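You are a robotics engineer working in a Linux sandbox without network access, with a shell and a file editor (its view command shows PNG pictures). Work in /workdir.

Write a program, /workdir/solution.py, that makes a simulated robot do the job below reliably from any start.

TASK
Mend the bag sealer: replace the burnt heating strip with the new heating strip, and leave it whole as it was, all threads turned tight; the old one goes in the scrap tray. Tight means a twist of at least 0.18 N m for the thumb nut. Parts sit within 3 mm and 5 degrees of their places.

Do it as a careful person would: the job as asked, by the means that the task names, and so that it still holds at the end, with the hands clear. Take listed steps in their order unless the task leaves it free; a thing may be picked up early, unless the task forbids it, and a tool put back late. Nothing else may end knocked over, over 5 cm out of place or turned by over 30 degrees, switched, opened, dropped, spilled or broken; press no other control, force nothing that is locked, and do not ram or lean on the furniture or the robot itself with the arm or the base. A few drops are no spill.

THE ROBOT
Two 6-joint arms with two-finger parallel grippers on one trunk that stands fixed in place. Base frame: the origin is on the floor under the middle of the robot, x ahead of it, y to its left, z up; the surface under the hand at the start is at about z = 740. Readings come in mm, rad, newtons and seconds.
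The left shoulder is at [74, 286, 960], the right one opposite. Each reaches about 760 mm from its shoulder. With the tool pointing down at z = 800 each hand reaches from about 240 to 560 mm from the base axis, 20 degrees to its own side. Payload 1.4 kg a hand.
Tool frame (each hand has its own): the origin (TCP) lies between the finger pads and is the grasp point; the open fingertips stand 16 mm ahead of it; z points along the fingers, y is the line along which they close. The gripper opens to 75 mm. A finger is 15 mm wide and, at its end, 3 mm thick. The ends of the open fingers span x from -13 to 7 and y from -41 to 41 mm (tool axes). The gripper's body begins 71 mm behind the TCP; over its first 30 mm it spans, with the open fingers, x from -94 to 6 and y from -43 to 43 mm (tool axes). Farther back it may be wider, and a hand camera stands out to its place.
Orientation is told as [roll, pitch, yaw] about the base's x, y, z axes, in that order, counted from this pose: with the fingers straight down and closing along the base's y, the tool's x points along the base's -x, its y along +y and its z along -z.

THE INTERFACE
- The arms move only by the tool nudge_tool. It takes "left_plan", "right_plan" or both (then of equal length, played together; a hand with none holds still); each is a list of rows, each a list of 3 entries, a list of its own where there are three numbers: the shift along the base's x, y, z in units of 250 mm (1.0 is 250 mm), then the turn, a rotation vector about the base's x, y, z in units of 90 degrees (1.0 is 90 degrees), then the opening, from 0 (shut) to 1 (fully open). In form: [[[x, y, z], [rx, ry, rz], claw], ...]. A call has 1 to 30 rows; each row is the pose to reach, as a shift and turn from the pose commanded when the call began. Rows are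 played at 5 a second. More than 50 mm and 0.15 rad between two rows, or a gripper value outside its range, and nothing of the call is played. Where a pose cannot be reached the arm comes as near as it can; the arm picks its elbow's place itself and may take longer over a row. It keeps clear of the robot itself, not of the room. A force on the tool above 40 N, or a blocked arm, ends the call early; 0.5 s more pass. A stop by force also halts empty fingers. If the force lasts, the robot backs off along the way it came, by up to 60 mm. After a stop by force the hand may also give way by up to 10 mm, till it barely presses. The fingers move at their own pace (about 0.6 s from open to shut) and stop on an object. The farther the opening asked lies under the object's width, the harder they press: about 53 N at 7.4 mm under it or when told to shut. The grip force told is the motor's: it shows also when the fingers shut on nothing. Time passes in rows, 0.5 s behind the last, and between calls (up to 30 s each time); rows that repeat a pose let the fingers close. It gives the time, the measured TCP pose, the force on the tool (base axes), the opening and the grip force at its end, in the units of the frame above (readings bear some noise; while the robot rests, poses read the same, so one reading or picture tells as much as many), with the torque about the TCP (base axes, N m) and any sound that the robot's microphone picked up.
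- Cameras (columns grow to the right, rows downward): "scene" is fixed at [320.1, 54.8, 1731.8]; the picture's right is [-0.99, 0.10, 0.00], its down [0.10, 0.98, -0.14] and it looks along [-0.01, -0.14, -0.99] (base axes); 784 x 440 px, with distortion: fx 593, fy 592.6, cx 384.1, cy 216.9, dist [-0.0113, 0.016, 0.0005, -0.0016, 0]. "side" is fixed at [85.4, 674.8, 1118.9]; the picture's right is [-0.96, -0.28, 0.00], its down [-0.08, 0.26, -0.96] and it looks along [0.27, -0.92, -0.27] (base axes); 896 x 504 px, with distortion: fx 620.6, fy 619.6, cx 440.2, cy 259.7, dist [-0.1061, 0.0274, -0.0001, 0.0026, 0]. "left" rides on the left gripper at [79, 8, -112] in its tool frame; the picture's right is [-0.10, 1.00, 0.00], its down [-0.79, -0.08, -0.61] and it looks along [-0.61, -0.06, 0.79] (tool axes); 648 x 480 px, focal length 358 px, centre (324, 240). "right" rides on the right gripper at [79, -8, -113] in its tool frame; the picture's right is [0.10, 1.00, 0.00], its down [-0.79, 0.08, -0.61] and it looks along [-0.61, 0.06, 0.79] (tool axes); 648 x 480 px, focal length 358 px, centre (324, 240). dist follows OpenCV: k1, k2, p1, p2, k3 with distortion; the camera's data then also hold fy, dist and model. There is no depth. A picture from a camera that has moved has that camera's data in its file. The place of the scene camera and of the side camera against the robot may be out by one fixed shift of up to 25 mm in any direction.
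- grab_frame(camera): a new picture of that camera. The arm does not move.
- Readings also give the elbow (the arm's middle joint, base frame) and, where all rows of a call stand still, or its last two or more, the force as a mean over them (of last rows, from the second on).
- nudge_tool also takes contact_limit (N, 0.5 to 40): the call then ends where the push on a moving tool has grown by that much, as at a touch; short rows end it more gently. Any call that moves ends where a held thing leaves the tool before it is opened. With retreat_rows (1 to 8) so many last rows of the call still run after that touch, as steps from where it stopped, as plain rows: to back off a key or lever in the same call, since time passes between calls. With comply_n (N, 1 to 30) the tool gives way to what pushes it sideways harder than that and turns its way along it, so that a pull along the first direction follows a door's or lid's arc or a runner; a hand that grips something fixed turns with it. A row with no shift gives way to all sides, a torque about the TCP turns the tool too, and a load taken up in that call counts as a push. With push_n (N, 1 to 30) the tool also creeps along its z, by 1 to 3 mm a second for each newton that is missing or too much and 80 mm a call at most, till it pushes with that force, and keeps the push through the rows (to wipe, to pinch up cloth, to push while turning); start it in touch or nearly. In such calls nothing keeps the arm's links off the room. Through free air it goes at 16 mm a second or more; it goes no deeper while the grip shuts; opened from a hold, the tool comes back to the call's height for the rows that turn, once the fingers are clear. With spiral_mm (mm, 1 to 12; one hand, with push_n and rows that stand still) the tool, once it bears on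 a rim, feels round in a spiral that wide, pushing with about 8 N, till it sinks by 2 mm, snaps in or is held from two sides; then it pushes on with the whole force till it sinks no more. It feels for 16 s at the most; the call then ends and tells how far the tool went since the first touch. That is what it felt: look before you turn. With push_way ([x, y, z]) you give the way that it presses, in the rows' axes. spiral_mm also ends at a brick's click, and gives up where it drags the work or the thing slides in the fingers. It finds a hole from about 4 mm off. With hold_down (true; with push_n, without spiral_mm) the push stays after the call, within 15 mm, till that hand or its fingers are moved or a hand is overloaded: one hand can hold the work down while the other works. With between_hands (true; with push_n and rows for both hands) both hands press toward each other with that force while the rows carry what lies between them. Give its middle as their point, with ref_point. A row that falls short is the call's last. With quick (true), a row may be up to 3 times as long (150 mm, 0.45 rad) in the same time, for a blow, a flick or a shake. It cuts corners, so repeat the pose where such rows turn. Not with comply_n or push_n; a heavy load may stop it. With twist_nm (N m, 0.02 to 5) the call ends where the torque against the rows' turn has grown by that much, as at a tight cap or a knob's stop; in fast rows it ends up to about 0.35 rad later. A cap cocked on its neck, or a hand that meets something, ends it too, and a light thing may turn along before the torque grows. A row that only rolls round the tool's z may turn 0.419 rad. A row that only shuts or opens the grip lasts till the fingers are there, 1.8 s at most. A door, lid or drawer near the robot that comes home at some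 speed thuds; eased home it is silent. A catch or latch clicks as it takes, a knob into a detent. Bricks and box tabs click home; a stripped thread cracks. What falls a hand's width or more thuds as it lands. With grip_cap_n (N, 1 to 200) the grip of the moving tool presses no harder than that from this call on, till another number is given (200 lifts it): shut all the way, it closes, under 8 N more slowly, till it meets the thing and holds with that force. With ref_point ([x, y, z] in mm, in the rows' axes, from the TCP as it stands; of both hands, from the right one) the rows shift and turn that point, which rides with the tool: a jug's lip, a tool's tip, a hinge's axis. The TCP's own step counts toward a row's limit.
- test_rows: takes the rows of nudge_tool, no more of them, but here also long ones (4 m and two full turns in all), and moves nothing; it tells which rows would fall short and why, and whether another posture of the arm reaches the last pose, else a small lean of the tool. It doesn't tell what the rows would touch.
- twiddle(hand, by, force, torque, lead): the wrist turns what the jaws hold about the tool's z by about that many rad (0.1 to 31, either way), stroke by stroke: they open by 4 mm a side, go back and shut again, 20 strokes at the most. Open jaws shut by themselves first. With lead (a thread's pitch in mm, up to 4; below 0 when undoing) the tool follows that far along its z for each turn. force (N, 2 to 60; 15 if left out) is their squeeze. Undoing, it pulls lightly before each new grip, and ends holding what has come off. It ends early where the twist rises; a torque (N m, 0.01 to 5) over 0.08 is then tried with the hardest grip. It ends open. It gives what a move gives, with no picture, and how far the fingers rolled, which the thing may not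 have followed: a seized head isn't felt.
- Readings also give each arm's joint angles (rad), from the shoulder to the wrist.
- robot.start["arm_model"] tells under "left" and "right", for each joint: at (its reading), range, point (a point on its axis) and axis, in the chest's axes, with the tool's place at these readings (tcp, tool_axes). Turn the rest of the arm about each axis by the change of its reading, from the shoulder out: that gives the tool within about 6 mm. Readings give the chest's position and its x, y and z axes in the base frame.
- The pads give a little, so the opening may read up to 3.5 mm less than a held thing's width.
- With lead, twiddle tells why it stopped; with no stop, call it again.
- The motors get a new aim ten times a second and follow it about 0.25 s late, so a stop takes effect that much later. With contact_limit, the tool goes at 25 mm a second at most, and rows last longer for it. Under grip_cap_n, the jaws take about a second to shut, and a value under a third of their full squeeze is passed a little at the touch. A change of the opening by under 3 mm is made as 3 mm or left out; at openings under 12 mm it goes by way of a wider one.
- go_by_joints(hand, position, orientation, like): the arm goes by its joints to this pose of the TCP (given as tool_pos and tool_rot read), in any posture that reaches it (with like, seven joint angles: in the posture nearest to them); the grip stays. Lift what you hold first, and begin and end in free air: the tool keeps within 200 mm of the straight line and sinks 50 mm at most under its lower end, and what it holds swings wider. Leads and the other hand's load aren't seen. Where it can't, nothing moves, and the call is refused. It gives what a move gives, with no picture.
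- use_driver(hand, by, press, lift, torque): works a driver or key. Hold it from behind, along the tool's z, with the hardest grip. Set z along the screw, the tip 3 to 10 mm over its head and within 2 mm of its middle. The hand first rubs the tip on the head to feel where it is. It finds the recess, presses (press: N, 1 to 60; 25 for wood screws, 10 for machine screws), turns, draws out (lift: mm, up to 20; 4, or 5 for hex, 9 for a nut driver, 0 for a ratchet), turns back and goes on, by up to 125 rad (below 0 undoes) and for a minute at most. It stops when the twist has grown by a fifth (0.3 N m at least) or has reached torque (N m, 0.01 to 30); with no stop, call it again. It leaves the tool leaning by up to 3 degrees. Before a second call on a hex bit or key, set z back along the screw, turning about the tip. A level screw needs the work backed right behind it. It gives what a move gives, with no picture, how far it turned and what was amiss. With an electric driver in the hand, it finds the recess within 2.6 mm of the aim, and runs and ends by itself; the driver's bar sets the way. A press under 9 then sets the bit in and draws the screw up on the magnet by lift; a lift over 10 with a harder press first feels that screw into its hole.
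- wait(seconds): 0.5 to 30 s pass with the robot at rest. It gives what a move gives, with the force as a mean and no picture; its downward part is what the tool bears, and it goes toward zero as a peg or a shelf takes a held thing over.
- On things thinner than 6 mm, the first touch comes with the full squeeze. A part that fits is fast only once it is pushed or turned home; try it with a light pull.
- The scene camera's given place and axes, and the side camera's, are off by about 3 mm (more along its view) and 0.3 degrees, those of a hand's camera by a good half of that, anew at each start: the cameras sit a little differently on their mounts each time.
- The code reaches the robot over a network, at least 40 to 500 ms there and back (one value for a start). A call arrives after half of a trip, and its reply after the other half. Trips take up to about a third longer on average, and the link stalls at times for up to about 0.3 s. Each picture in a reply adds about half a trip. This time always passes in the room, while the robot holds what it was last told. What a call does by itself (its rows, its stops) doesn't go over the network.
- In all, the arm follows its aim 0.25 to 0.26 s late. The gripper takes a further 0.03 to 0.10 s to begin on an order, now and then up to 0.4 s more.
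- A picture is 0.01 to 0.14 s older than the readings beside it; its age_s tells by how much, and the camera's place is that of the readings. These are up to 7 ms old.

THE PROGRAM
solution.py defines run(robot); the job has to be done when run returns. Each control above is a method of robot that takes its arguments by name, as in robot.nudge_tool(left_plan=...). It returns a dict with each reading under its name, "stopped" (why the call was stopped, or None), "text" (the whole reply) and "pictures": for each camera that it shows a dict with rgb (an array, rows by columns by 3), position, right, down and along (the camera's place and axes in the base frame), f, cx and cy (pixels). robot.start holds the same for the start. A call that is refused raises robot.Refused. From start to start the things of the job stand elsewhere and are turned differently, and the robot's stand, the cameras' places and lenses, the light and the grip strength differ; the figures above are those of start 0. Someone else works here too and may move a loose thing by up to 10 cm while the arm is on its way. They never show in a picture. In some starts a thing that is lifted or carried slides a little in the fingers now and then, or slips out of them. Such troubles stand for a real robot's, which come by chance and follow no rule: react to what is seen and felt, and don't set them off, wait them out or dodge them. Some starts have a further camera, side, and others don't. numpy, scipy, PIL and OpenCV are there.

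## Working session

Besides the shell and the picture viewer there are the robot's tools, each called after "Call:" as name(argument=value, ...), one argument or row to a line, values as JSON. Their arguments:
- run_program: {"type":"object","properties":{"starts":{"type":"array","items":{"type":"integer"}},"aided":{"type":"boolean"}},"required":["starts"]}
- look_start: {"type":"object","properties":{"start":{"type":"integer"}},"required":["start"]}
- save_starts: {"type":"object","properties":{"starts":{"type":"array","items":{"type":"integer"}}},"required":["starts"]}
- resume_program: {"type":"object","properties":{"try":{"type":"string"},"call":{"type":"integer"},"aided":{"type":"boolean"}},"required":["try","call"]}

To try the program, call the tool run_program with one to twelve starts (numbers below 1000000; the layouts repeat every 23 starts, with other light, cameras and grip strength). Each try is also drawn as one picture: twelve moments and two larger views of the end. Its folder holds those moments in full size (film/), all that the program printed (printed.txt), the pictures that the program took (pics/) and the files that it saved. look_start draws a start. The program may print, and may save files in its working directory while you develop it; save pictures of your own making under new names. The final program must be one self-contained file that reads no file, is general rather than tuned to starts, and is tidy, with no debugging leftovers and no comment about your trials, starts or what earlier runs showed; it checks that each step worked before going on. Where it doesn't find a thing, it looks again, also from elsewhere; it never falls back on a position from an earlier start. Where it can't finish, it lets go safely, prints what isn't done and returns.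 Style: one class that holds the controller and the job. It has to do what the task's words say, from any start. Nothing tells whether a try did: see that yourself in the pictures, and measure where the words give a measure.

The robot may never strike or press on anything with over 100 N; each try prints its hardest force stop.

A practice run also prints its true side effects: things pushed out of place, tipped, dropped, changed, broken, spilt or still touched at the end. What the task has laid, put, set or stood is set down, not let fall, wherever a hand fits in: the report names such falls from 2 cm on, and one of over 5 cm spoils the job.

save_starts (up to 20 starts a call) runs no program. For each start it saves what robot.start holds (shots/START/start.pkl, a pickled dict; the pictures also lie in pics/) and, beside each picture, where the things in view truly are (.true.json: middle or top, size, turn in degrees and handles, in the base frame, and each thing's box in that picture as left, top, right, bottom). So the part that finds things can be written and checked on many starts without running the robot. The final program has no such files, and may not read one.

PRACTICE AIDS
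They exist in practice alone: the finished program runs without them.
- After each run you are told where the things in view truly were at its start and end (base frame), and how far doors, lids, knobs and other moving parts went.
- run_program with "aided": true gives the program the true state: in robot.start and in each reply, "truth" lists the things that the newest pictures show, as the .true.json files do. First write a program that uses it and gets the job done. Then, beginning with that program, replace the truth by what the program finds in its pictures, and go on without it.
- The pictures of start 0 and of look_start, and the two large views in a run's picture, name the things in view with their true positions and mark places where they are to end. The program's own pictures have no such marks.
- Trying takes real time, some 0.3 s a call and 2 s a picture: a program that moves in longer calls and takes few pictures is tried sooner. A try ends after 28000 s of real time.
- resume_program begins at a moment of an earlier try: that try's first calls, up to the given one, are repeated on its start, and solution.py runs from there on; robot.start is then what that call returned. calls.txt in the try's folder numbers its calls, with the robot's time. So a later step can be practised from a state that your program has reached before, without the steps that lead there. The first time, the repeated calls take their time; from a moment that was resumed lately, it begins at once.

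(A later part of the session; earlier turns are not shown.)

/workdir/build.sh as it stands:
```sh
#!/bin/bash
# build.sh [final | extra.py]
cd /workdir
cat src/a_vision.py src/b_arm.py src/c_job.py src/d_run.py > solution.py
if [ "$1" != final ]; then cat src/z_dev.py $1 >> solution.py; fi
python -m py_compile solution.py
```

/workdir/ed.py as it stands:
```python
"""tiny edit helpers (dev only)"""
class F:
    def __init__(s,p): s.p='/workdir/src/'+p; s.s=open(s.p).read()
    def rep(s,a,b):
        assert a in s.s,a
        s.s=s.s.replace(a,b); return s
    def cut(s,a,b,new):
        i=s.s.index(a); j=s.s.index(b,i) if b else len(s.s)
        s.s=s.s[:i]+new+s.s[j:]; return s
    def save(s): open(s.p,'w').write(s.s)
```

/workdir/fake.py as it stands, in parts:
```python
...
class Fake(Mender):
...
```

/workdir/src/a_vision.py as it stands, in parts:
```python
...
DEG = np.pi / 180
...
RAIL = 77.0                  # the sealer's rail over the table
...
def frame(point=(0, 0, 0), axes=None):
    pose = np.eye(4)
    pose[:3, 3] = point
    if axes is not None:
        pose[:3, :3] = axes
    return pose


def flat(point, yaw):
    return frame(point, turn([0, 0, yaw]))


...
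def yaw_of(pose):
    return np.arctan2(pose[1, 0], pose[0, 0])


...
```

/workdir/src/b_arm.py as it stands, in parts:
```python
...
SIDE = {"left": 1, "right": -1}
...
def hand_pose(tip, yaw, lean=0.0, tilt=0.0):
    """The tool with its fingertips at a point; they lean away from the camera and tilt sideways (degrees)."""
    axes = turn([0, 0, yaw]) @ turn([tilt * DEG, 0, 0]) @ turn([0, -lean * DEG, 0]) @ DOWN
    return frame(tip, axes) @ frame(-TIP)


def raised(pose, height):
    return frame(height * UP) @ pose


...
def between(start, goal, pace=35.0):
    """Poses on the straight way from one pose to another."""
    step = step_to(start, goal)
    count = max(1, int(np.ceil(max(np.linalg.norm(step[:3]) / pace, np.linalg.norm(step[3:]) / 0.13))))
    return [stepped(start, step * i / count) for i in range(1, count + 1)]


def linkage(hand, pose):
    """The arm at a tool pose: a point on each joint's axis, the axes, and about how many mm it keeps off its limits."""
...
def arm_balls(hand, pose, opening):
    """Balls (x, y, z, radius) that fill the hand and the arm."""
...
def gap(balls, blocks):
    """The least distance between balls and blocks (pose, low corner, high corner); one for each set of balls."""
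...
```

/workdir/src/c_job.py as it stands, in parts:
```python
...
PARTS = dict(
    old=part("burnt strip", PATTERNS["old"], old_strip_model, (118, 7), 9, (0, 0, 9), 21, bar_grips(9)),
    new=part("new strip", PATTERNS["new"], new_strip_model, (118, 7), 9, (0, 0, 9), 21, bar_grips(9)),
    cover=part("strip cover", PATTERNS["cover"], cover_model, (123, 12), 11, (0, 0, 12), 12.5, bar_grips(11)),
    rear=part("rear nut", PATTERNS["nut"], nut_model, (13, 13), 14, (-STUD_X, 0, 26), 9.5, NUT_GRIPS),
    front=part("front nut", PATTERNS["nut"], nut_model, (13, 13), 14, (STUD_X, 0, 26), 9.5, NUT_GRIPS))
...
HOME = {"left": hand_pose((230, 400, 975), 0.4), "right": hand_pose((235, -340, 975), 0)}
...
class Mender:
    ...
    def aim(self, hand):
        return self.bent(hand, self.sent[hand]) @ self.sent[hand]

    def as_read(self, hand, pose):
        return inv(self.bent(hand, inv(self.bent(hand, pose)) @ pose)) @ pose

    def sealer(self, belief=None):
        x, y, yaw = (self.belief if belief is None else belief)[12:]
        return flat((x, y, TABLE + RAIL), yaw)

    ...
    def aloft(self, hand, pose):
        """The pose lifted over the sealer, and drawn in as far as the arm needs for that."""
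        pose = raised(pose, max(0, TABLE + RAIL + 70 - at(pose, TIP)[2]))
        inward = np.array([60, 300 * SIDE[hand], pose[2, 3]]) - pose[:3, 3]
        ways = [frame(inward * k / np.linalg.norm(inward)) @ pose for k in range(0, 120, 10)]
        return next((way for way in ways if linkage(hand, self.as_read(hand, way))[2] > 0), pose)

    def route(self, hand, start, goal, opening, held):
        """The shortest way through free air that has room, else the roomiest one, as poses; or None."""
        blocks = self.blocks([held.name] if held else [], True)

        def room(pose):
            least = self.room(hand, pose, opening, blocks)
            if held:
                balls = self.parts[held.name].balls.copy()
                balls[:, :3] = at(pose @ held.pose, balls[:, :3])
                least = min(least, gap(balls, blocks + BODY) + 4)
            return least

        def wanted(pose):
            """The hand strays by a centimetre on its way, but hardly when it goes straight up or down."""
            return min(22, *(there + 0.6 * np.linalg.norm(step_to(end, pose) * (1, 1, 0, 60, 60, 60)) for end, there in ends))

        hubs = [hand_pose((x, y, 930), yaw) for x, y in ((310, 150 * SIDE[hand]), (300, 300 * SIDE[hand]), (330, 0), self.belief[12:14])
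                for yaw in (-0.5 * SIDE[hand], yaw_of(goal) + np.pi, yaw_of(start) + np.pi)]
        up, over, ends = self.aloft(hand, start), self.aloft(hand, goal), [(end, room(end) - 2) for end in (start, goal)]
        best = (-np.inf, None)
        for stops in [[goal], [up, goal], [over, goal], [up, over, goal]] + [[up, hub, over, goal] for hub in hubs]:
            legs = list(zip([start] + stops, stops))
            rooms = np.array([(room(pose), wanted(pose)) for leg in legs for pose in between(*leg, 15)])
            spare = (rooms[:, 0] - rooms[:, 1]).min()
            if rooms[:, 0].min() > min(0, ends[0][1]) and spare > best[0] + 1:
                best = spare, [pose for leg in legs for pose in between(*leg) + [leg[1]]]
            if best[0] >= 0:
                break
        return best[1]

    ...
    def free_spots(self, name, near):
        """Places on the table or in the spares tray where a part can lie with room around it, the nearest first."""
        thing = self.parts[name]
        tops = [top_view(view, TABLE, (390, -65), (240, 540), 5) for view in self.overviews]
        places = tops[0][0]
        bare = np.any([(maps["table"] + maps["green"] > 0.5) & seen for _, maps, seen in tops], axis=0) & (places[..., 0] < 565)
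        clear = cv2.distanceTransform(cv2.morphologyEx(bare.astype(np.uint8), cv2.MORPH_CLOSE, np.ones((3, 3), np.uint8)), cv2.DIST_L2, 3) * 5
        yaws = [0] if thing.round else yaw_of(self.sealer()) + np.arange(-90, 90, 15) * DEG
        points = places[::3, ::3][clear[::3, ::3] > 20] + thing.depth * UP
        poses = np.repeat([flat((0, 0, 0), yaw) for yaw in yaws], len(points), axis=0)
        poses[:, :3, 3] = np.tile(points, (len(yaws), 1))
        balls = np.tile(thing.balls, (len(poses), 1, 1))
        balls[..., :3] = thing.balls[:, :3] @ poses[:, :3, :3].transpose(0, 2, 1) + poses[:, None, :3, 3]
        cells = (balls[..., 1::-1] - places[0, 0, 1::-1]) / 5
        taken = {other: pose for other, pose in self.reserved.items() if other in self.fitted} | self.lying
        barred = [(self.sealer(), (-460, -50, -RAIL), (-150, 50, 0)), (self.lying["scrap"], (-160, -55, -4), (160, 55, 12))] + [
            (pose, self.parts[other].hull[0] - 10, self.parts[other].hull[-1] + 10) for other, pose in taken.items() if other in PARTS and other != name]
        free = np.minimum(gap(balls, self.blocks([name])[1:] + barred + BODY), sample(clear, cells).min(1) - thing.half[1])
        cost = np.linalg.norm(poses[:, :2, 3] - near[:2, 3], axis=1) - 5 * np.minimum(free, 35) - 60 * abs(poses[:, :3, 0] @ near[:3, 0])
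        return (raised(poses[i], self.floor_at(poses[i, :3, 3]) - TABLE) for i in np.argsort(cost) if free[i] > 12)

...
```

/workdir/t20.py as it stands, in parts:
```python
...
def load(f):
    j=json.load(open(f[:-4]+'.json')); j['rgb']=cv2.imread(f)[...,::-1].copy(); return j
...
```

```bash
cd /workdir && grep -v "locate" runs/049_start76/log.txt | cut -c1-230 | sed -n 1,175p | awk 'NR>=25'
```

```text
 407.9 #164   nudge r n22 d[-221.6  193.4  171.3] r[-43.3  13.9 -33. ]  -> [290.7, -123.0, 963.2] F[-1.2, -1.6, -0.4] M[0.02, 0.05, 0.02] w37.4 0N 
 410.9 #165   nudge r n11 d[ -51.8 -212.1   24.4] r[  0.1   0.2 -55.9]  -> [239.9, -333.7, 986.3] F[0.3, 0.1, 0.0] M[0.0, 0.03, 0.01] w37.4 0N 
 410.9 #165 === TOPPLED
 410.9 #165 > regroup
 410.9 #165 > regroup
 410.9 #165 > find_things
 410.9 #168    shift [ 7.44 10.09 10.64] mount [-1.4   0.97 -0.05] [ 2.36  1.2  -2.06] {'spares': '[ 244. -176.  744.] [ 0.  0. 92.]', 'scrap': '[364. 128. 744.] [ 0.  0. 14.]', 'cover': '[390.2 -64.4 751. ] [-0.  -0.  67.7]', 'fr
 410.9 #168    STRAY rear (7.0, 13) [ 502.5 -319.   766. ] [-0.   0.  85.8] truth []
 410.9 #168 CHECKPOINT regroup 168
 410.9 #168 CHECKPOINT regroup 168
 410.9 #168 > recover
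 410.9 #168 > examine rear
 421.2 #169   nudge r n22 d[218.3  59.7 -73.9] r[  7.8   7.1 -64.7]  -> [457.0, -273.6, 914.8] F[-3.2, 0.2, 0.3] M[-0.01, -0.02, 0.04] w49.5 0N 
 423.8 #170   nudge r n9 d[  46.5  -40.8 -101.6] r[  1.8   3.  -29.1]  -> [505.7, -315.5, 814.5] F[0.7, 0.7, 0.4] M[-0.03, -0.02, 0.03] w49.5 0N 
 423.8 #171    brass 0.0
 423.8 #171    EXAMINED rear (7.0, 13) 26.0  [ 503.  -324.2  766. ] [  0.    0.  -89.6]
 423.8 #171 > way_to_roll rear
 423.8 #171    roll ('right', '[ 503.1 -328.2  764.5] [180.  -10.   90.4]', '[ 495.  -489.4  760.6] [  0. -55. -90.]') cpu 0.59
 423.8 #171 > approach rear
 427.9 #172   nudge r n2 d[ -1.1  -4.  -21.2] r[0.3 0.  4.9]  -> [502.3, -318.4, 791.4] F[-0.4, -0.3, 0.0] M[-0.01, 0.0, 0.0] w49.5 0N 
 429.4 #174   nudge r n2 d[ 0.8 -1.2  4.1] r[-0.3 -0.3  0.3]  -> [502.4, -319.7, 792.3] F[0.4, 0.3, 0.5] M[0.0, 0.02, 0.0] w49.5 0N 
 432.0 #175   nudge r n9 d[  0.7  -0.2 -29.1] r[-0.1 -0.3  0.4] {'contact_limit': 15} -> [505.8, -321.0, 768.7] F[-0.1, 0.5, -0.2] M[0.01, 0.0, 0.0] w49.5 0N 
 433.1 #176   nudge r n2 d[-0.   0.  -3.2] r[-0. -0. -0.] {'contact_limit': 15} -> [505.6, -320.4, 764.4] F[0.2, 0.6, -1.0] M[0.04, 0.01, -0.02] w49.5 0N 
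 434.6 #177   nudge r n3 d[ 0.  0. -0.] r[0. 0. 0.]  -> [505.9, -321.3, 764.0] F[-0.1, 0.5, 1.3] M[0.0, 0.0, -0.01] w24.2 51N 
 434.6 #177 > lift
 437.1 #178   nudge r n9 d[ 1.9 -1.2 29.7] r[-0.2 -0.7  0.3]  -> [504.8, -321.9, 787.3] F[0.6, -0.6, -0.9] M[-0.01, -0.02, 0.0] w24.2 51N 
 437.1 #178 CHECKPOINT lift 178
 437.1 #178 > put
 439.8 #179   nudge r n9 d[  -6.7 -164.7    1.7] r[-55.   -1.3  -1.7]  -> [500.0, -484.9, 792.9] F[0.0, 0.1, 0.0] M[0.01, -0.01, -0.04] w0.0 39N ['stopped in row 9 (right hand): the held thing left the tool; the commanded pose is 
 439.8 #179 !! SETBACK put the rear nut slipped out of the fingers
 439.8 #179 > regroup
 439.8 #179 > regroup
 441.3 #180   nudge r n3 d[ 0.  0. -0.] r[0. 0. 0.]  -> [500.3, -484.5, 792.5] F[-0.2, -0.2, -1.0] M[0.01, 0.04, 0.01] w10.1 0N 
 442.9 #181   nudge r n4 d[ 0.4  0.4 27.4] r[ 0.  -0.1  0.2]  -> [499.2, -483.4, 816.2] F[-0.6, 0.7, 0.4] M[-0.01, 0.0, 0.0] w10.1 0N 
 442.9 #181 > find_things
 448.4 #182   nudge r n22 d[-173.   491.6  127.4] r[ 25.5  45.8 111.6]  -> [328.2, 5.9, 949.1] F[0.0, -0.9, -0.6] M[-0.02, -0.05, 0.01] w10.1 0N 
 451.9 #183   nudge r n14 d[ -89.3 -341.    38.5] r[ -0.8  -0.4 -28.1]  -> [239.7, -334.5, 984.6] F[1.2, 0.8, -1.0] M[-0.01, -0.03, 0.03] w10.1 0N 
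 451.9 #186    shift [ 7.44 10.09 10.64] mount [-1.4   0.97 -0.05] [ 2.36  1.2  -2.06] {'spares': '[ 244. -176.  744.] [ 0.  0. 92.]', 'scrap': '[364. 128. 744.] [ 0.  0. 14.]', 'cover': '[390.2 -64.4 751. ] [-0.  -0.  67.7]', 'fr
 451.9 #186    STRAY rear (13, 13) [ 502.1 -452.1  754. ] [-0. -0.  0.] truth []
 459.0 #188   nudge l n7 d[  52.6 -139.   -46.4] r[  2.3 -19.8 -34.6]  -> [278.7, 255.4, 946.6] F[0.8, 0.3, 1.1] M[0.0, 0.02, 0.01] w74.9 0N 
 461.2 #190   nudge l n6 d[   6.4 -163.4   -1.1] r[  0.3  -0.1 -31.4]  -> [284.1, 93.6, 944.9] F[0.1, 0.4, -0.5] M[-0.01, 0.0, -0.01] w74.9 0N 
 463.9 #192   nudge l n8 d[135.  164.5   0.7] r[-0.4  0.2 35.7]  -> [419.1, 258.0, 945.0] F[-0.6, 0.1, -0.5] M[0.01, -0.03, -0.01] w74.9 0N 
 466.2 #194   nudge l n6 d[   4.7 -165.1    0.7] r[  0.2   0.1 -22.7]  -> [424.5, 92.4, 946.3] F[-0.9, -0.3, -0.2] M[-0.02, 0.01, 0.01] w74.9 0N 
 468.6 #196   nudge l n6 d[ -25.3 -156.9   -0.4] r[ -0.1  -0.4 -17.7]  -> [398.8, -64.6, 946.4] F[-1.6, 2.2, -2.3] M[-0.03, -0.03, 0.01] w74.9 0N 
 472.9 #198   nudge l n16 d[-175.4  463.6   47. ] r[ 3.7 21.3 70.4]  -> [223.8, 397.5, 991.2] F[-1.0, 0.0, -0.3] M[0.04, 0.02, 0.0] w74.9 0N 
 474.6 #199   nudge r n5 d[ 46.1  89.6 -41.3] r[  2.8 -19.7  12. ]  -> [284.7, -244.5, 944.9] F[0.9, -0.4, 0.0] M[0.02, 0.02, 0.01] w74.9 0N 
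 476.9 #201   nudge r n6 d[ -2.  167.4  -0.8] r[-0.  -0.2 31.6]  -> [282.1, -78.4, 943.3] F[-0.5, 2.0, 0.2] M[0.02, -0.01, -0.02] w74.9 0N 
 479.6 #203   nudge r n8 d[ 143.7 -164.2    1.3] r[  0.1  -0.1 -35.8]  -> [425.3, -239.8, 946.5] F[1.1, 1.4, 0.8] M[0.01, 0.03, 0.01] w74.9 0N 
 481.9 #205   nudge r n6 d[ -2.2 165.9  -1.3] r[-0.   0.2 22.4]  -> [423.6, -74.6, 943.8] F[-0.4, 0.6, -0.5] M[0.05, -0.03, -0.01] w74.9 0N 
 484.2 #207   nudge r n6 d[-32.1 160.    2.2] r[-0.1  0.2 18. ]  -> [392.0, 85.3, 948.5] F[0.4, -1.0, 0.0] M[0.0, -0.04, 0.04] w74.9 0N 
 484.2 #208 CHECKPOINT regroup 208
 484.2 #208 CHECKPOINT regroup 208
 484.2 #208 > recover
 484.2 #208 > examine rear
 486.1 #209   nudge r n3 d[0. 0. 0.] r[-0. -0.  0.]  -> [391.7, 84.7, 948.7] F[-1.4, -0.9, 0.7] M[0.0, 0.02, 0.02] w49.1 0N 
 491.8 #210   nudge r n21 d[ 112.6 -529.8 -140.3] r[ -6.9   6.8 -17.4]  -> [505.0, -445.9, 808.3] F[-2.8, 0.5, 1.1] M[-0.02, 0.0, -0.06] w49.1 0N 
 491.8 #211    brass 421.26
 491.8 #211    EXAMINED rear (13, 13) 14 upright [ 496.8 -459.1  754. ] [ 0.  0. 31.]
 491.8 #211 > plan_turning rear
 491.8 #211    plan right lean 10.0 -66.26 33.74
 491.8 #211 > park rear
 491.8 #211 > way_to_park rear
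 491.8 #211    spot right [ 495. -515.  754.] [ 0.   0.  -1.3] cpu 0.15
 491.8 #211 > approach rear
 495.8 #212   nudge r n2 d[ -5.7  -5.6 -20.1] r[ 0.1 -0.  -1.1]  -> [499.8, -449.7, 787.5] F[-0.3, 0.3, -0.1] M[0.01, 0.0, -0.01] w49.1 0N 
 497.2 #214   nudge r n2 d[-0.5 -1.7 -8.6] r[-0.  -0.4 -0.3]  -> [499.0, -451.3, 777.9] F[0.8, -0.7, -0.1] M[0.05, -0.03, -0.01] w49.1 0N 
 499.1 #215   nudge r n6 d[ -0.   -0.4 -18.3] r[-0.2  0.1  0.1] {'contact_limit': 15} -> [499.5, -452.3, 762.3] F[-0.6, -0.3, 0.1] M[-0.03, 0.01, 0.02] w49.1 0N 
 500.2 #216   nudge r n2 d[-0.   0.  -1.9] r[-0. -0. -0.] {'contact_limit': 15} -> [499.7, -452.6, 760.6] F[-0.3, 0.4, 1.1] M[0.01, -0.01, 0.01] w49.1 0N 
 501.7 #217   nudge r n3 d[ 0.  0. -0.] r[-0.  0.  0.]  -> [499.1, -452.4, 758.8] F[-0.1, 0.9, -0.1] M[0.0, -0.01, -0.03] w23.8 51N 
 501.7 #217 > lift
 504.2 #218   nudge r n9 d[ 0.1 -0.2 28.2] r[ 0.  0. -0.]  -> [496.4, -451.4, 780.5] F[0.3, 0.2, -0.4] M[0.0, 0.02, 0.0] w23.8 51N 
 504.2 #218 CHECKPOINT lift 218
 504.2 #218 > put
 506.2 #219   nudge r n6 d[  1.2 -55.1   4.1] r[  0.2  -0.2 -31.2]  -> [500.2, -506.6, 791.5] F[-0.7, 0.0, -0.7] M[-0.01, -0.02, 0.01] w23.8 51N 
 506.2 #220    held [-2.   0.2  5.2] [179.9 -10.1 180. ]
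 507.9 #221   nudge r n3 d[ -2.5  -0.4 -18.1] r[ 0.5  0.3 -0.2]  -> [498.0, -507.5, 775.3] F[0.6, -0.3, -0.3] M[-0.02, -0.02, 0.0] w23.8 51N 
 509.8 #222   nudge r n6 d[ -0.3   0.3 -16.4] r[0.4 0.2 0.1] {'contact_limit': 15} -> [497.2, -508.2, 759.7] F[-0.7, 0.5, 0.7] M[0.0, -0.01, -0.02] w23.8 51N 
 510.9 #223   nudge r n2 d[-0.   0.  -1.9] r[-0. -0. -0.] {'contact_limit': 15} -> [497.2, -508.2, 759.6] F[-0.4, 0.8, 1.3] M[-0.01, -0.02, -0.02] w23.8 51N 
 512.0 #224   nudge r n2 d[-0.   0.  -1.8] r[-0. -0. -0.] {'contact_limit': 15} -> [497.3, -508.2, 759.5] F[-0.3, 0.4, 3.0] M[-0.06, 0.01, -0.02] w23.8 51N 
 513.1 #225   nudge r n2 d[-0.2 -1.2  5.5] r[ 0.3  0.2 -0.2]  -> [497.3, -508.6, 759.6] F[-2.0, 1.7, -0.2] M[0.0, 0.0, -0.01] w23.8 51N 
 514.6 #226   nudge r n3 d[ 0.  0. -0.] r[-0.  0.  0.]  -> [497.7, -508.7, 758.9] F[-1.0, 0.6, 0.3] M[0.02, 0.02, 0.04] w37.1 0N 
 516.2 #227   nudge r n4 d[ 0.5 -0.5 27.3] r[ 0.2  0.2 -0.1]  -> [495.9, -507.9, 780.4] F[-0.6, -0.4, 0.0] M[-0.03, 0.0, 0.0] w37.1 0N 
 516.2 #227 CHECKPOINT put 227
 516.2 #227 CHECKPOINT recover 227
 516.2 #227 === CASE new 2
 516.2 #227 > way_to_pass new
 516.2 #227    pass ('right', '[ 248.9 -239.1  762. ] [180.   -0.  -88.8]', '[ 350.     4.5 1000. ] [-90.   0.   0.]', ['[ 284.   -13.5 1000. ] [ 90.   0. 180.]', '[ 407.8    9.5 1000. ] [ -90.    0. -165.]']) cpu 0.09
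 516.2 #227 > approach new
 516.2 #227 !! SETBACK approach no free way for the right hand
 516.2 #227 === TOPPLED
 516.2 #227 > regroup
 516.2 #227 > regroup
 518.7 #228   nudge r n3 d[ 0.  0. -0.] r[-0.  0.  0.]  -> [495.8, -508.1, 780.4] F[0.2, 0.3, 0.2] M[0.01, -0.02, 0.0] w46.8 0N 
 520.2 #229   nudge r n4 d[-0.  -0.2 27.9] r[-0.1 -0.1  0.1]  -> [496.0, -507.8, 806.6] F[0.0, 0.3, -0.4] M[0.0, -0.04, -0.02] w46.8 0N 
 520.2 #229 > find_things
 520.2 #229 !! SETBACK find_things no free way for the right hand
 520.2 #229 > regroup
 520.2 #229 > regroup
 522.4 #230   nudge r n3 d[ 0.  0. -0.] r[-0.  0.  0.]  -> [496.0, -508.0, 807.4] F[-0.7, -0.2, 0.6] M[-0.02, 0.01, -0.01] w56.9 0N 
 523.9 #231   nudge r n4 d[ 0.2 -0.1 28.1] r[-0. -0. -0.]  -> [496.2, -508.3, 835.1] F[-0.1, 0.0, -1.6] M[-0.03, 0.01, -0.01] w56.9 0N 
 523.9 #231 > find_things
 523.9 #231 !! SETBACK find_things no free way for the right hand
```

View /workdir/runs/049_start76/film.png

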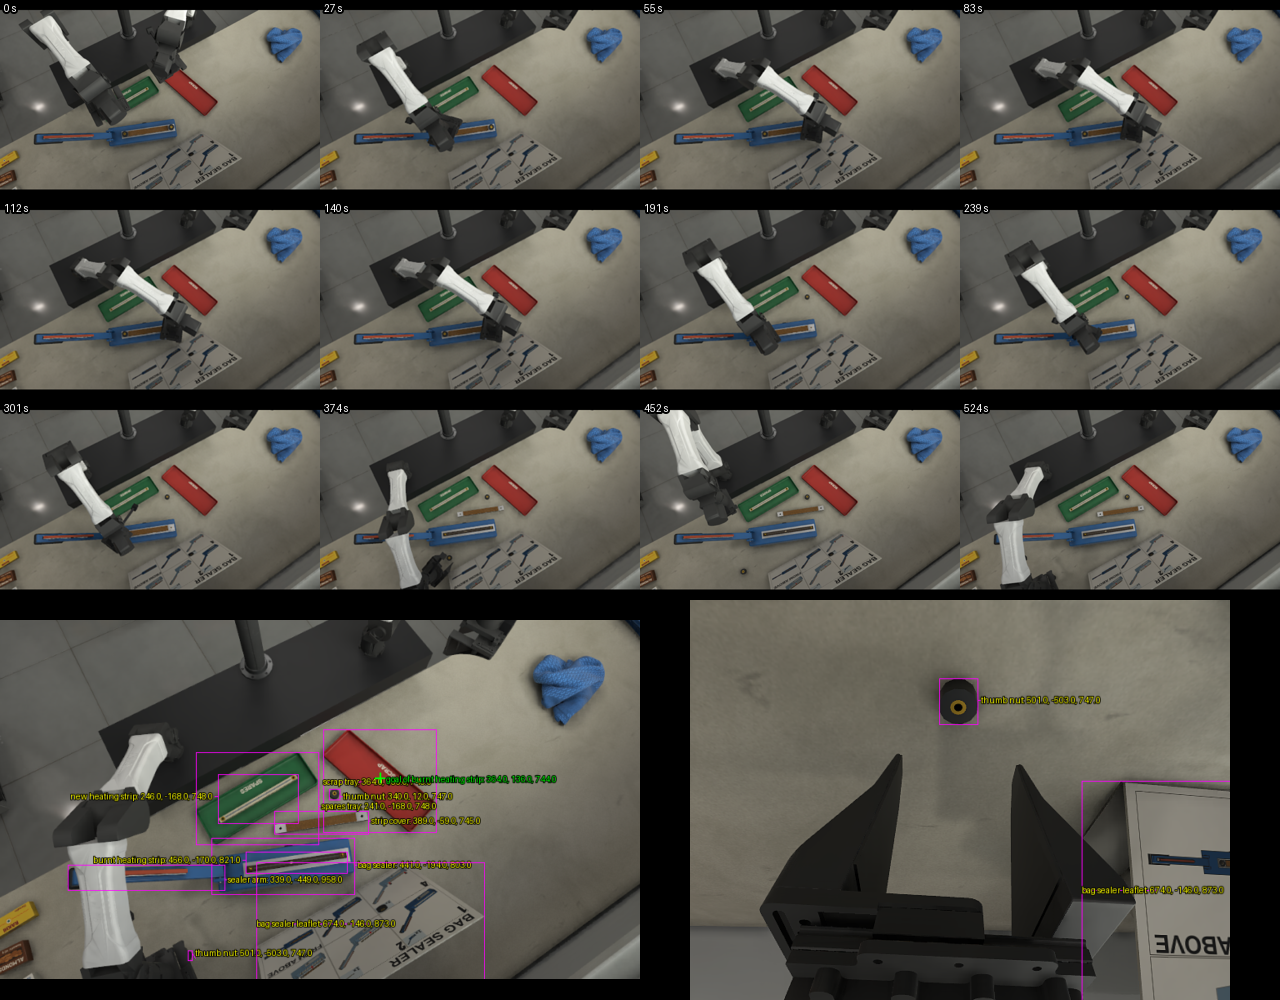

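```bash
cd /workdir && ./build.sh && cat fake.py | head -70; cat fakeall.sh; cat > t26.py <<'E'
from fake import *
def pp(T): return '%s %s' % (T[:3, 3].round(0), (Rotation.from_matrix(T[:3, :3]).as_euler('xyz') / DEG).round(0))
m=Fake(7); d=pickle.load(open('runs/049_start76/ck227.pkl','rb')); m.__dict__.update(d); m.now=dict(m.sent)
print({k:pp(v) for k,v in m.lying.items()}, pp(m.sealer()))
goal=HOME['right']; start=m.aim('right'); print(pp(start),pp(goal))
blocks=m.blocks([],True)
def room(pose):
    return round(m.room('right',pose,37,blocks)), round(linkage('right',m.as_read('right',pose))[2]), int(np.argmin([gap(arm_balls('right',pose,32),[k]) for k in blocks]))
up=m.aloft('right',start); over=m.aloft('right',goal); print(pp(up),pp(over))
for a,b in ((start,up),): print([room(p) for p in [a]+between(a,b,15)])
for xy in ((330,0),m.belief[12:14],(310,-150)):
  for yaw in (0.5,0,yaw_of(start)+np.pi):
    hub=hand_pose((*xy,930),yaw); print(xy,round(yaw,2),[room(p) for p in between(up,hub,25)])
E
python t26.py
```

```text
"""Dry run of the planning with a kinematic stand-in for the robot (dev only)."""
import sys, pickle, json, glob, time, numpy as np
from types import SimpleNamespace as NS
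src=''.join(open('/workdir/src/'+f).read() for f in ('a_vision.py','b_arm.py','c_job.py','d_run.py'))
S=NS(); G={'L':lambda *a:0,'tw':lambda *a:0}; exec(compile(src,'sol','exec'),G); globals().update(G)
def truth(s):
    d={}
    for f in glob.glob(f'/workdir/shots/{s}/**/*.true.json',recursive=True):
        for t in json.load(open(f))['things']:
            if 'centre' in t: d.setdefault(t['name'],t)
    return d
class Fake(Mender):
    def __init__(self,s):
        st=pickle.load(open(f'/workdir/shots/{s}/start.pkl','rb')); self.now={}
        self.state=st
        self.now={h:Mender.reading(self,h) for h in SIDE}
        Mender.__init__(self,NS(start=st,grab_frame=self.grab)); self.T=truth(s); self.notes=[]; self.rows=0
    def reading(self,h): return self.now[h]
    def play(self,hand,poses,openings=None,touching=False,**o):
        openings=np.broadcast_to(self.opening[hand] if openings is None else openings,len(poses)); self.opening[hand]=float(openings[-1])
        for p in poses:
            if linkage(hand,p)[2]<-8: self.notes.append('LIMIT%.0f'%linkage(hand,p)[2]); break
        lf=self.T.get('bag sealer leaflet',dict(centre=(2000,0),yaw=-90,size=(0,0))); Q=flat((*lf['centre'][:2],740),np.radians(lf['yaw'])); Q=Q@flat((0,0,0),np.pi*(Q[0,1]<0))
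        blk=[(Q@frame((0,-lf['size'][1]/2,0),turn([-28*DEG,0,0])),(-210,0,0),(210,20,300))]
        self.leaf=min(getattr(self,'leaf',999),min(gap(arm_balls(hand,p,30),blk) for p in poses[::2]+poses[-1:]))
        self.now[hand]=self.sent[hand]=poses[-1]; self.rows+=len(poses)+3.5
        self.state=dict(self.state); self.state[hand+'_finger_force']=0; self.state[f'{hand}_grip_width']=max(self.opening[hand],self.width)
    width=24
    def grasp(self,name,hand,pose): self.width=2*PARTS[name].half[1]-1; Mender.grasp(self,name,hand,pose); self.width=24; self.notes.append(f'{name}:{hand[0]}{np.degrees(np.arccos(-self.tool(hand)[2,2])):.0f}')
    def check_grip(self): pass
    def look(self,hand): return Mender.look(self,hand) if sys._getframe(1).f_code.co_name in ('look_over','<listcomp>') else None
    def see_sealer(self,v,span=8): return self.sealer()
    def see_part(self,v,name,guess): return guess
    def see_held(self,v): return True
    def comes_off(self,name,hand,pose):
        if 'old' in self.fitted: self.hold(name,hand,pose); del self.fitted[name]; return True
    def moment(self,hand): return 1.0*any(self.fitted.get(n)==0 and n not in self.tight for n in NUTS)
    def check_seat(self,*a): pass
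    def is_seated(self,*a): return True
    def tray_moved(self,n): return False
    def find_things(self): self.go_home()
    def plan_turning(self,name):
        p=Mender.plan_turning(self,name); 0; return p
    def put(self,pose,tray=None): self.notes.append('->(%.0f,%.0f)'%(*pose[:2,3],)); Mender.put(self,pose)
    def grab(self,camera):
        p=dict(self.robot.start['pictures'][camera]); p['rgb']=np.full_like(p['rgb'],150)
        if camera!='scene':
            T=self.now[camera]@self.camera[camera]; p.update(position=T[:3,3],right=T[:3,0],down=T[:3,1],along=T[:3,2])
        return dict(pictures={camera:p})
    def spot_sealer(self,v): return self.sealer()
    def survey(self):
        self.surveyed=True; T=self.T; [self.play(h,[HOME[h]]) for h in SIDE]; self.look_over(); c=T['strip cover']
        self.belief[12:]=*c['centre'][:2],np.radians(c['yaw']+180)
        for k,n in (('spares','spares tray'),('scrap','scrap tray')): self.lying[k]=flat((*T[n]['centre'][:2],744),np.radians(T[n]['yaw']))
        n=T['new heating strip']; self.lying['new']=flat((*n['centre'][:2],n['centre'][2]+4.5),np.radians(n['yaw']))
if __name__=='__main__':
    for s in (map(int,sys.argv[1:]) if sys.argv[1:] else range(23)):
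        m=Fake(s); t=time.process_time()
        try: m.run(); r='ok'
        except Setback as e: r='SETBACK '+str(e)
        print(s,r,' '.join(m.notes),'t%.0f cpu%.0f leaf%.0f'%(m.rows*.2,time.process_time()-t,m.leaf),flush=True)
for i in "0 1 2 3 4 5 6 7 8 9 10" "11 12 13 14 15 16 17 18 19 20 21 22"; do python fake.py $i > /tmp/f_${i%% *}.txt 2>&1 & done; wait; cat /tmp/f_0.txt /tmp/f_11.txt | grep -v "is mended" | uniq -c | cut -c5-250
{'spares': '[ 244. -176.  744.] [ 0.  0. 92.]', 'scrap': '[364. 128. 744.] [ 0.  0. 14.]', 'cover': '[390. -64. 751.] [-0. -0. 68.]', 'front': '[341.   7. 754.] [0. 0. 0.]', 'new': '[ 248. -173.  753.] [ 0.  0. 91.]', 'rear': '[ 495. -515.  754.] [ 0.  0. -1.]'} [ 457. -177.  817.] [ 0.  0. 67.]
[ 491. -516.  783.] [179.   9. 178.] [ 237. -340.  991.] [180.   0. 180.]
[ 482. -512.  903.] [179.   9. 178.] [ 237. -340.  991.] [180.   0. 180.]
[(14, 31, 9), (27, 30, 9), (27, 29, 4), (20, 27, 4), (14, 25, 4), (10, 22, 4), (9, 19, 4), (7, 16, 4), (6, 12, 4), (5, 8, 4)]
(330, 0) 0.5 [(-9, 22, 4), (-20, 34, 4), (-12, 46, 4), (1, 56, 4), (14, 66, 4), (24, 74, 4), (24, 77, 4), (20, 77, 4), (31, 77, 4), (44, 76, 4), (59, 74, 4), (76, 72, 4), (89, 69, 18), (100, 65, 5), (105, 61, 1), (111, 56, 1), (119, 51, 1), (128, 45, 1), (138, 37, 1), (149, 29, 1), (161, 19, 1), (173, 6, 1)]
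(330, 0) 0 [(-9, 22, 4), (-19, 34, 4), (-9, 45, 4), (6, 56, 4), (20, 65, 4), (27, 73, 4), (21, 77, 4), (18, 77, 4), (30, 77, 4), (43, 76, 4), (57, 74, 4), (74, 72, 4), (90, 69, 18), (101, 65, 1), (106, 62, 1), (113, 57, 1), (121, 52, 1), (131, 47, 1), (142, 40, 1), (153, 33, 1), (165, 25, 1), (176, 15, 1)]
(330, 0) 6.25 [(-9, 22, 4), (-19, 34, 4), (-8, 45, 4), (6, 55, 4), (20, 65, 4), (27, 73, 4), (21, 77, 4), (18, 77, 4), (29, 77, 4), (43, 76, 4), (57, 74, 4), (74, 72, 4), (90, 69, 18), (101, 65, 1), (106, 62, 1), (113, 57, 1), (122, 52, 1), (131, 47, 1), (142, 41, 1), (154, 34, 1), (165, 25, 1), (176, 16, 1)]
[ 457.44628963 -177.39453534] 0.5 [(-3, 16, 4), (-8, 23, 4), (-2, 29, 4), (11, 34, 4), (26, 37, 4), (41, 39, 4), (55, 40, 4), (61, 39, 4), (66, 37, 4), (77, 31, 4), (93, 24, 4), (99, 16, 5), (102, 6, 5), (-6, -6, 5)]
[ 457.44628963 -177.39453534] 0 [(-5, 16, 4), (-8, 23, 4), (2, 28, 4), (17, 32, 4), (34, 36, 4), (51, 38, 4), (57, 38, 4), (57, 38, 4), (62, 36, 4), (73, 30, 4), (89, 23, 4), (99, 15, 5), (102, 6, 5), (-5, -5, 5)]
[ 457.44628963 -177.39453534] 6.25 [(-5, 16, 4), (-8, 23, 4), (2, 28, 4), (18, 32, 4), (35, 36, 4), (52, 37, 4), (57, 38, 4), (56, 38, 4), (62, 36, 4), (73, 30, 4), (88, 23, 4), (99, 15, 5), (102, 6, 5), (-5, -5, 5)]
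(310, -150) 0.5 [(-10, 23, 4), (-24, 37, 4), (-17, 51, 4), (-6, 63, 4), (6, 74, 4), (8, 76, 4), (8, 77, 4), (5, 77, 4), (17, 77, 4), (29, 76, 4), (42, 74, 4), (58, 71, 4), (76, 68, 4), (95, 65, 3), (116, 62, 3), (134, 58, 1), (146, 53, 1)]
(310, -150) 0 [(-11, 23, 4), (-24, 37, 4), (-13, 50, 4), (0, 62, 4), (13, 73, 4), (11, 76, 4), (5, 77, 4), (4, 77, 4), (16, 77, 4), (28, 75, 4), (40, 73, 4), (57, 71, 4), (76, 68, 3), (95, 65, 3), (116, 62, 3), (138, 58, 1), (150, 55, 1)]
(310, -150) 6.25 [(-11, 23, 4), (-23, 37, 4), (-12, 50, 4), (1, 62, 4), (14, 73, 4), (11, 76, 4), (5, 77, 4), (4, 77, 4), (16, 77, 4), (28, 75, 4), (40, 73, 4), (57, 71, 4), (76, 68, 3), (96, 65, 3), (116, 62, 3), (138, 58, 1), (150, 55, 1)]
```

```bash
cd /workdir && python - <<'E'
from ed import F
F('c_job.py').rep('''        hubs = [hand_pose((x, y, 930), yaw) for x, y in ((310, 150 * SIDE[hand]), (300, 300 * SIDE[hand]), (330, 0), self.belief[12:14])
                for yaw in (-0.5 * SIDE[hand], yaw_of(goal) + np.pi, yaw_of(start) + np.pi)]
        up, over, ends = self.aloft(hand, start), self.aloft(hand, goal), [(end, room(end) - 2) for end in (start, goal)]
''','''        up, over, ends = self.aloft(hand, start), self.aloft(hand, goal), [(end, room(end) - 2) for end in (start, goal)]
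        inward = flat((60, 300 * SIDE[hand], 0), -0.7 * SIDE[hand]) @ frame((-60, -300 * SIDE[hand], 0))
        hubs = [hand_pose((x, y, 930), yaw) for x, y in ((310, 150 * SIDE[hand]), (300, 300 * SIDE[hand]), (330, 0), self.belief[12:14])
                for yaw in (-0.5 * SIDE[hand], yaw_of(goal) + np.pi, yaw_of(start) + np.pi)] + [inward @ up, inward @ over]
''').rep("(self.sealer(), (-460, -50, -RAIL), (-150, 50, 0))","(self.sealer(), (-460, -300, -RAIL), (-150, 50, 0))").save()
E
cat >> t26.py <<'E'
for g in (HOME['right'], raised(m.lying['new']@PARTS['new'].grips[0],28)):
  r=m.route('right',start,g,37,None); print(r and [room(p)[0] for p in r])
  r=m.route('right',g,start,37,None); print(r and [room(p)[0] for p in r])
E
python t26.py | tail -4; sed -i 's/    def check_grip(self): pass/    def check_grip(self): pass\n    def shut_on(self,thing,hand): self.set_fingers(hand,0); return True/' fake.py; bash fakeall.sh
```

```text
None
None
None
None
  1 0 ok ->(525,85) ->(345,-275) cover:r0 ->(375,-95) old:r0 ->(326,146) new:r0 cover:r0 front:l25 rear:r10 t720 cpu5 leaf42
  1 1 ok ->(495,145) ->(300,-290) cover:r0 ->(375,85) old:l20 ->(383,282) new:r0 cover:r0 front:l15 rear:r0 t704 cpu6 leaf68
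  1 2 ok ->(450,145) ->(345,-230) cover:r0 ->(345,-50) old:l10 ->(366,228) new:r0 cover:r0 front:l15 rear:r10 t708 cpu5 leaf97
  1 3 ok ->(495,100) ->(330,-275) cover:r0 ->(375,-50) old:l30 ->(397,174) new:r0 cover:r0 front:l20 rear:r10 t716 cpu5 leaf63
  1 4 ok ->(390,160) ->(300,-260) cover:r0 ->(345,-20) old:l0 ->(344,268) new:r0 cover:r0 front:l15 rear:r0 t704 cpu6 leaf999
  1 5 ok ->(375,160) ->(345,-215) cover:r0 ->(345,-35) old:l0 ->(391,277) new:r0 cover:r0 front:l15 rear:r10 t713 cpu6 leaf97
  1 6 ok ->(405,25) ->(375,-65) cover:r0 ->(240,190) old:r10 ->(418,123) new:r0 cover:r0 front:l25 rear:r0 t707 cpu10 leaf138
  1 7 ok ->(345,25) ->(510,-275) cover:r0 ->(390,-50) old:r0 ->(364,136) new:r0 cover:r0 front:r15 rear:r0 t680 cpu5 leaf9
  1 8 ok ->(435,160) ->(330,-245) cover:r0 ->(405,-230) old:l10 ->(383,276) new:r0 cover:r0 front:l15 rear:r15 t711 cpu11 leaf999
  1 9 ok new:r24 ->(270,-155) ->(525,130) ->(255,-380) cover:r0 ->(375,55) old:r0 ->(326,144) new:r0 cover:r0 front:l15 rear:r10 t740 cpu8 leaf7
  1 10 ok ->(330,-35) ->(360,-380) cover:r0 ->(405,55) old:r0 ->(390,-200) old:l20 ->(379,182) new:r0 cover:r0 front:r15 rear:r15 t725 cpu9 leaf999
  1 11 ok ->(315,55) ->(345,-320) cover:r0 ->(330,-125) old:l10 ->(352,161) new:r0 cover:r0 front:l15 rear:r15 t689 cpu6 leaf107
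  1 12 ok ->(360,55) ->(345,-20) cover:r0 ->(525,-110) old:r0 ->(319,157) new:r0 cover:r0 front:l15 rear:r0 t692 cpu9 leaf45
  1 13 ok ->(405,100) ->(390,-260) cover:r0 ->(360,-65) old:l20 ->(385,193) new:r0 cover:r0 front:l15 rear:r15 t698 cpu6 leaf94
  1 14 ok ->(510,85) ->(345,-275) cover:r0 ->(225,-215) old:r0 ->(420,-20) old:l0 ->(406,271) new:r0 cover:r0 front:l35 rear:r0 t758 cpu8 leaf999
  1 15 ok ->(435,55) ->(240,-380) cover:r0 ->(525,-140) old:r0 ->(348,146) new:r0 cover:r0 front:r15 rear:r10 t700 cpu11 leaf33
  1 16 ok ->(495,40) ->(390,-320) cover:r0 ->(345,-140) old:r0 ->(338,145) new:r0 cover:r0 front:l15 rear:r15 t684 cpu7 leaf78
  1 17 ok ->(315,115) ->(345,-200) cover:r0 ->(300,-260) old:l0 ->(461,255) new:r0 cover:r0 front:l15 rear:r10 t730 cpu11 leaf999
  1 18 ok ->(435,-5) ->(360,-365) cover:r0 ->(345,-185) old:r0 ->(336,150) new:r0 cover:r0 front:r15 rear:r15 t694 cpu7 leaf999
  1 19 ok ->(495,-5) ->(300,-410) cover:r0 ->(360,-200) old:r0 ->(361,126) new:r0 cover:r0 front:r15 rear:r10 t700 cpu6 leaf57
  1 20 ok ->(450,-35) ->(420,-335) cover:r0 ->(240,-155) old:r0 ->(405,25) old:l0 ->(433,180) new:r0 cover:r0 front:r30 rear:r15 t739 cpu8 leaf999
  1 21 ok ->(285,40) ->(390,-275) cover:r0 ->(375,-95) old:r0 ->(347,126) new:r0 cover:r0 front:l15 rear:r10 t703 cpu6 leaf71
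  1 22 ok ->(510,160) ->(375,-215) cover:r0 ->(330,145) old:r0 ->(375,-35) old:l0 ->(338,276) new:r0 cover:r0 front:l15 rear:r10 t748 cpu9 leaf40
```

```bash
cd /workdir && cat > t27.py <<'E'
exec(open('t26.py').read().split("for a,b in")[0])
for ang in (0.4,0.7,1.0):
  inward = flat((60, -300, 0), ang) @ frame((-60, 300, 0))
  hub=inward@up; print(pp(hub))
  for a,b in ((up,hub),(hub,over)): print([room(p) for p in between(a,b,25)])
E
python t27.py
```

```text
{'spares': '[ 244. -176.  744.] [ 0.  0. 92.]', 'scrap': '[364. 128. 744.] [ 0.  0. 14.]', 'cover': '[390. -64. 751.] [-0. -0. 68.]', 'front': '[341.   7. 754.] [0. 0. 0.]', 'new': '[ 248. -173.  753.] [ 0.  0. 91.]', 'rear': '[ 495. -515.  754.] [ 0.  0. -1.]'} [ 457. -177.  817.] [ 0.  0. 67.]
[ 491. -516.  783.] [179.   9. 178.] [ 237. -340.  991.] [180.   0. 180.]
[ 482. -512.  903.] [179.   9. 178.] [ 237. -340.  991.] [180.   0. 180.]
[ 531. -331.  903.] [ 179.    9. -159.]
[(4, 12, 4), (4, 15, 4), (7, 17, 4), (14, 17, 4), (22, 17, 4), (32, 15, 4), (43, 12, 4), (55, 8, 4)]
[(51, 24, 4), (51, 40, 4), (51, 55, 4), (37, 63, 4), (25, 63, 4), (22, 63, 4), (21, 60, 4), (20, 57, 4), (29, 52, 4), (45, 46, 4), (54, 39, 4), (65, 31, 4), (76, 21, 4)]
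[ 519. -190.  903.] [ 179.    9. -142.]
[(0, 16, 4), (-4, 22, 4), (-2, 27, 4), (5, 31, 4), (14, 34, 4), (26, 35, 4), (38, 35, 4), (50, 34, 4), (63, 31, 4), (77, 27, 4), (75, 22, 1), (74, 16, 1), (73, 8, 1)]
[(73, 24, 5), (76, 40, 5), (81, 54, 5), (82, 64, 18), (79, 65, 4), (70, 65, 4), (63, 63, 4), (58, 60, 4), (58, 56, 4), (62, 51, 4), (69, 44, 4), (71, 37, 4), (74, 30, 4), (76, 21, 4)]
[466. -59. 903.] [ 179.    9. -125.]
[(-3, 19, 4), (-10, 28, 4), (-12, 37, 4), (-6, 44, 4), (4, 50, 4), (16, 55, 4), (27, 59, 4), (39, 61, 4), (50, 62, 4), (62, 62, 4), (66, 61, 5), (63, 59, 5), (62, 55, 5), (62, 50, 5), (62, 44, 5), (62, 37, 5), (62, 28, 5), (53, 19, 19), (52, 8, 19)]
[(63, 25, 19), (79, 41, 5), (87, 56, 5), (95, 67, 5), (103, 68, 1), (110, 68, 1), (115, 67, 3), (105, 64, 3), (100, 60, 4), (96, 55, 4), (95, 49, 4), (92, 43, 4), (88, 36, 4), (81, 28, 4), (76, 21, 4)]
```

```bash
cd /workdir && python - <<'E'
from ed import F
F('c_job.py').rep("-0.7 * SIDE[hand]) @ frame((-60","-0.4 * SIDE[hand]) @ frame((-60").save()
E
python t26.py | tail -4; ./build.sh
```

```text
[25, 12, 8, 5, 5, 4, 5, 14, 26, 40, 55, 55, 51, 52, 32, 23, 21, 25, 45, 61, 76, 76, 76, 76]
[76, 76, 61, 45, 25, 21, 23, 32, 52, 51, 55, 55, 40, 26, 14, 5, 4, 5, 5, 8, 12, 25, 14, 14]
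[25, 12, 8, 5, 5, 4, 5, 14, 26, 40, 55, 55, 45, 40, 37, 28, 27, 27, 40, 63, 79, 97, 97, 87, 79, 51, 24, 24]
[51, 79, 87, 97, 97, 79, 63, 40, 27, 27, 28, 37, 40, 45, 55, 55, 40, 26, 14, 5, 4, 5, 5, 8, 12, 25, 14, 14]
```

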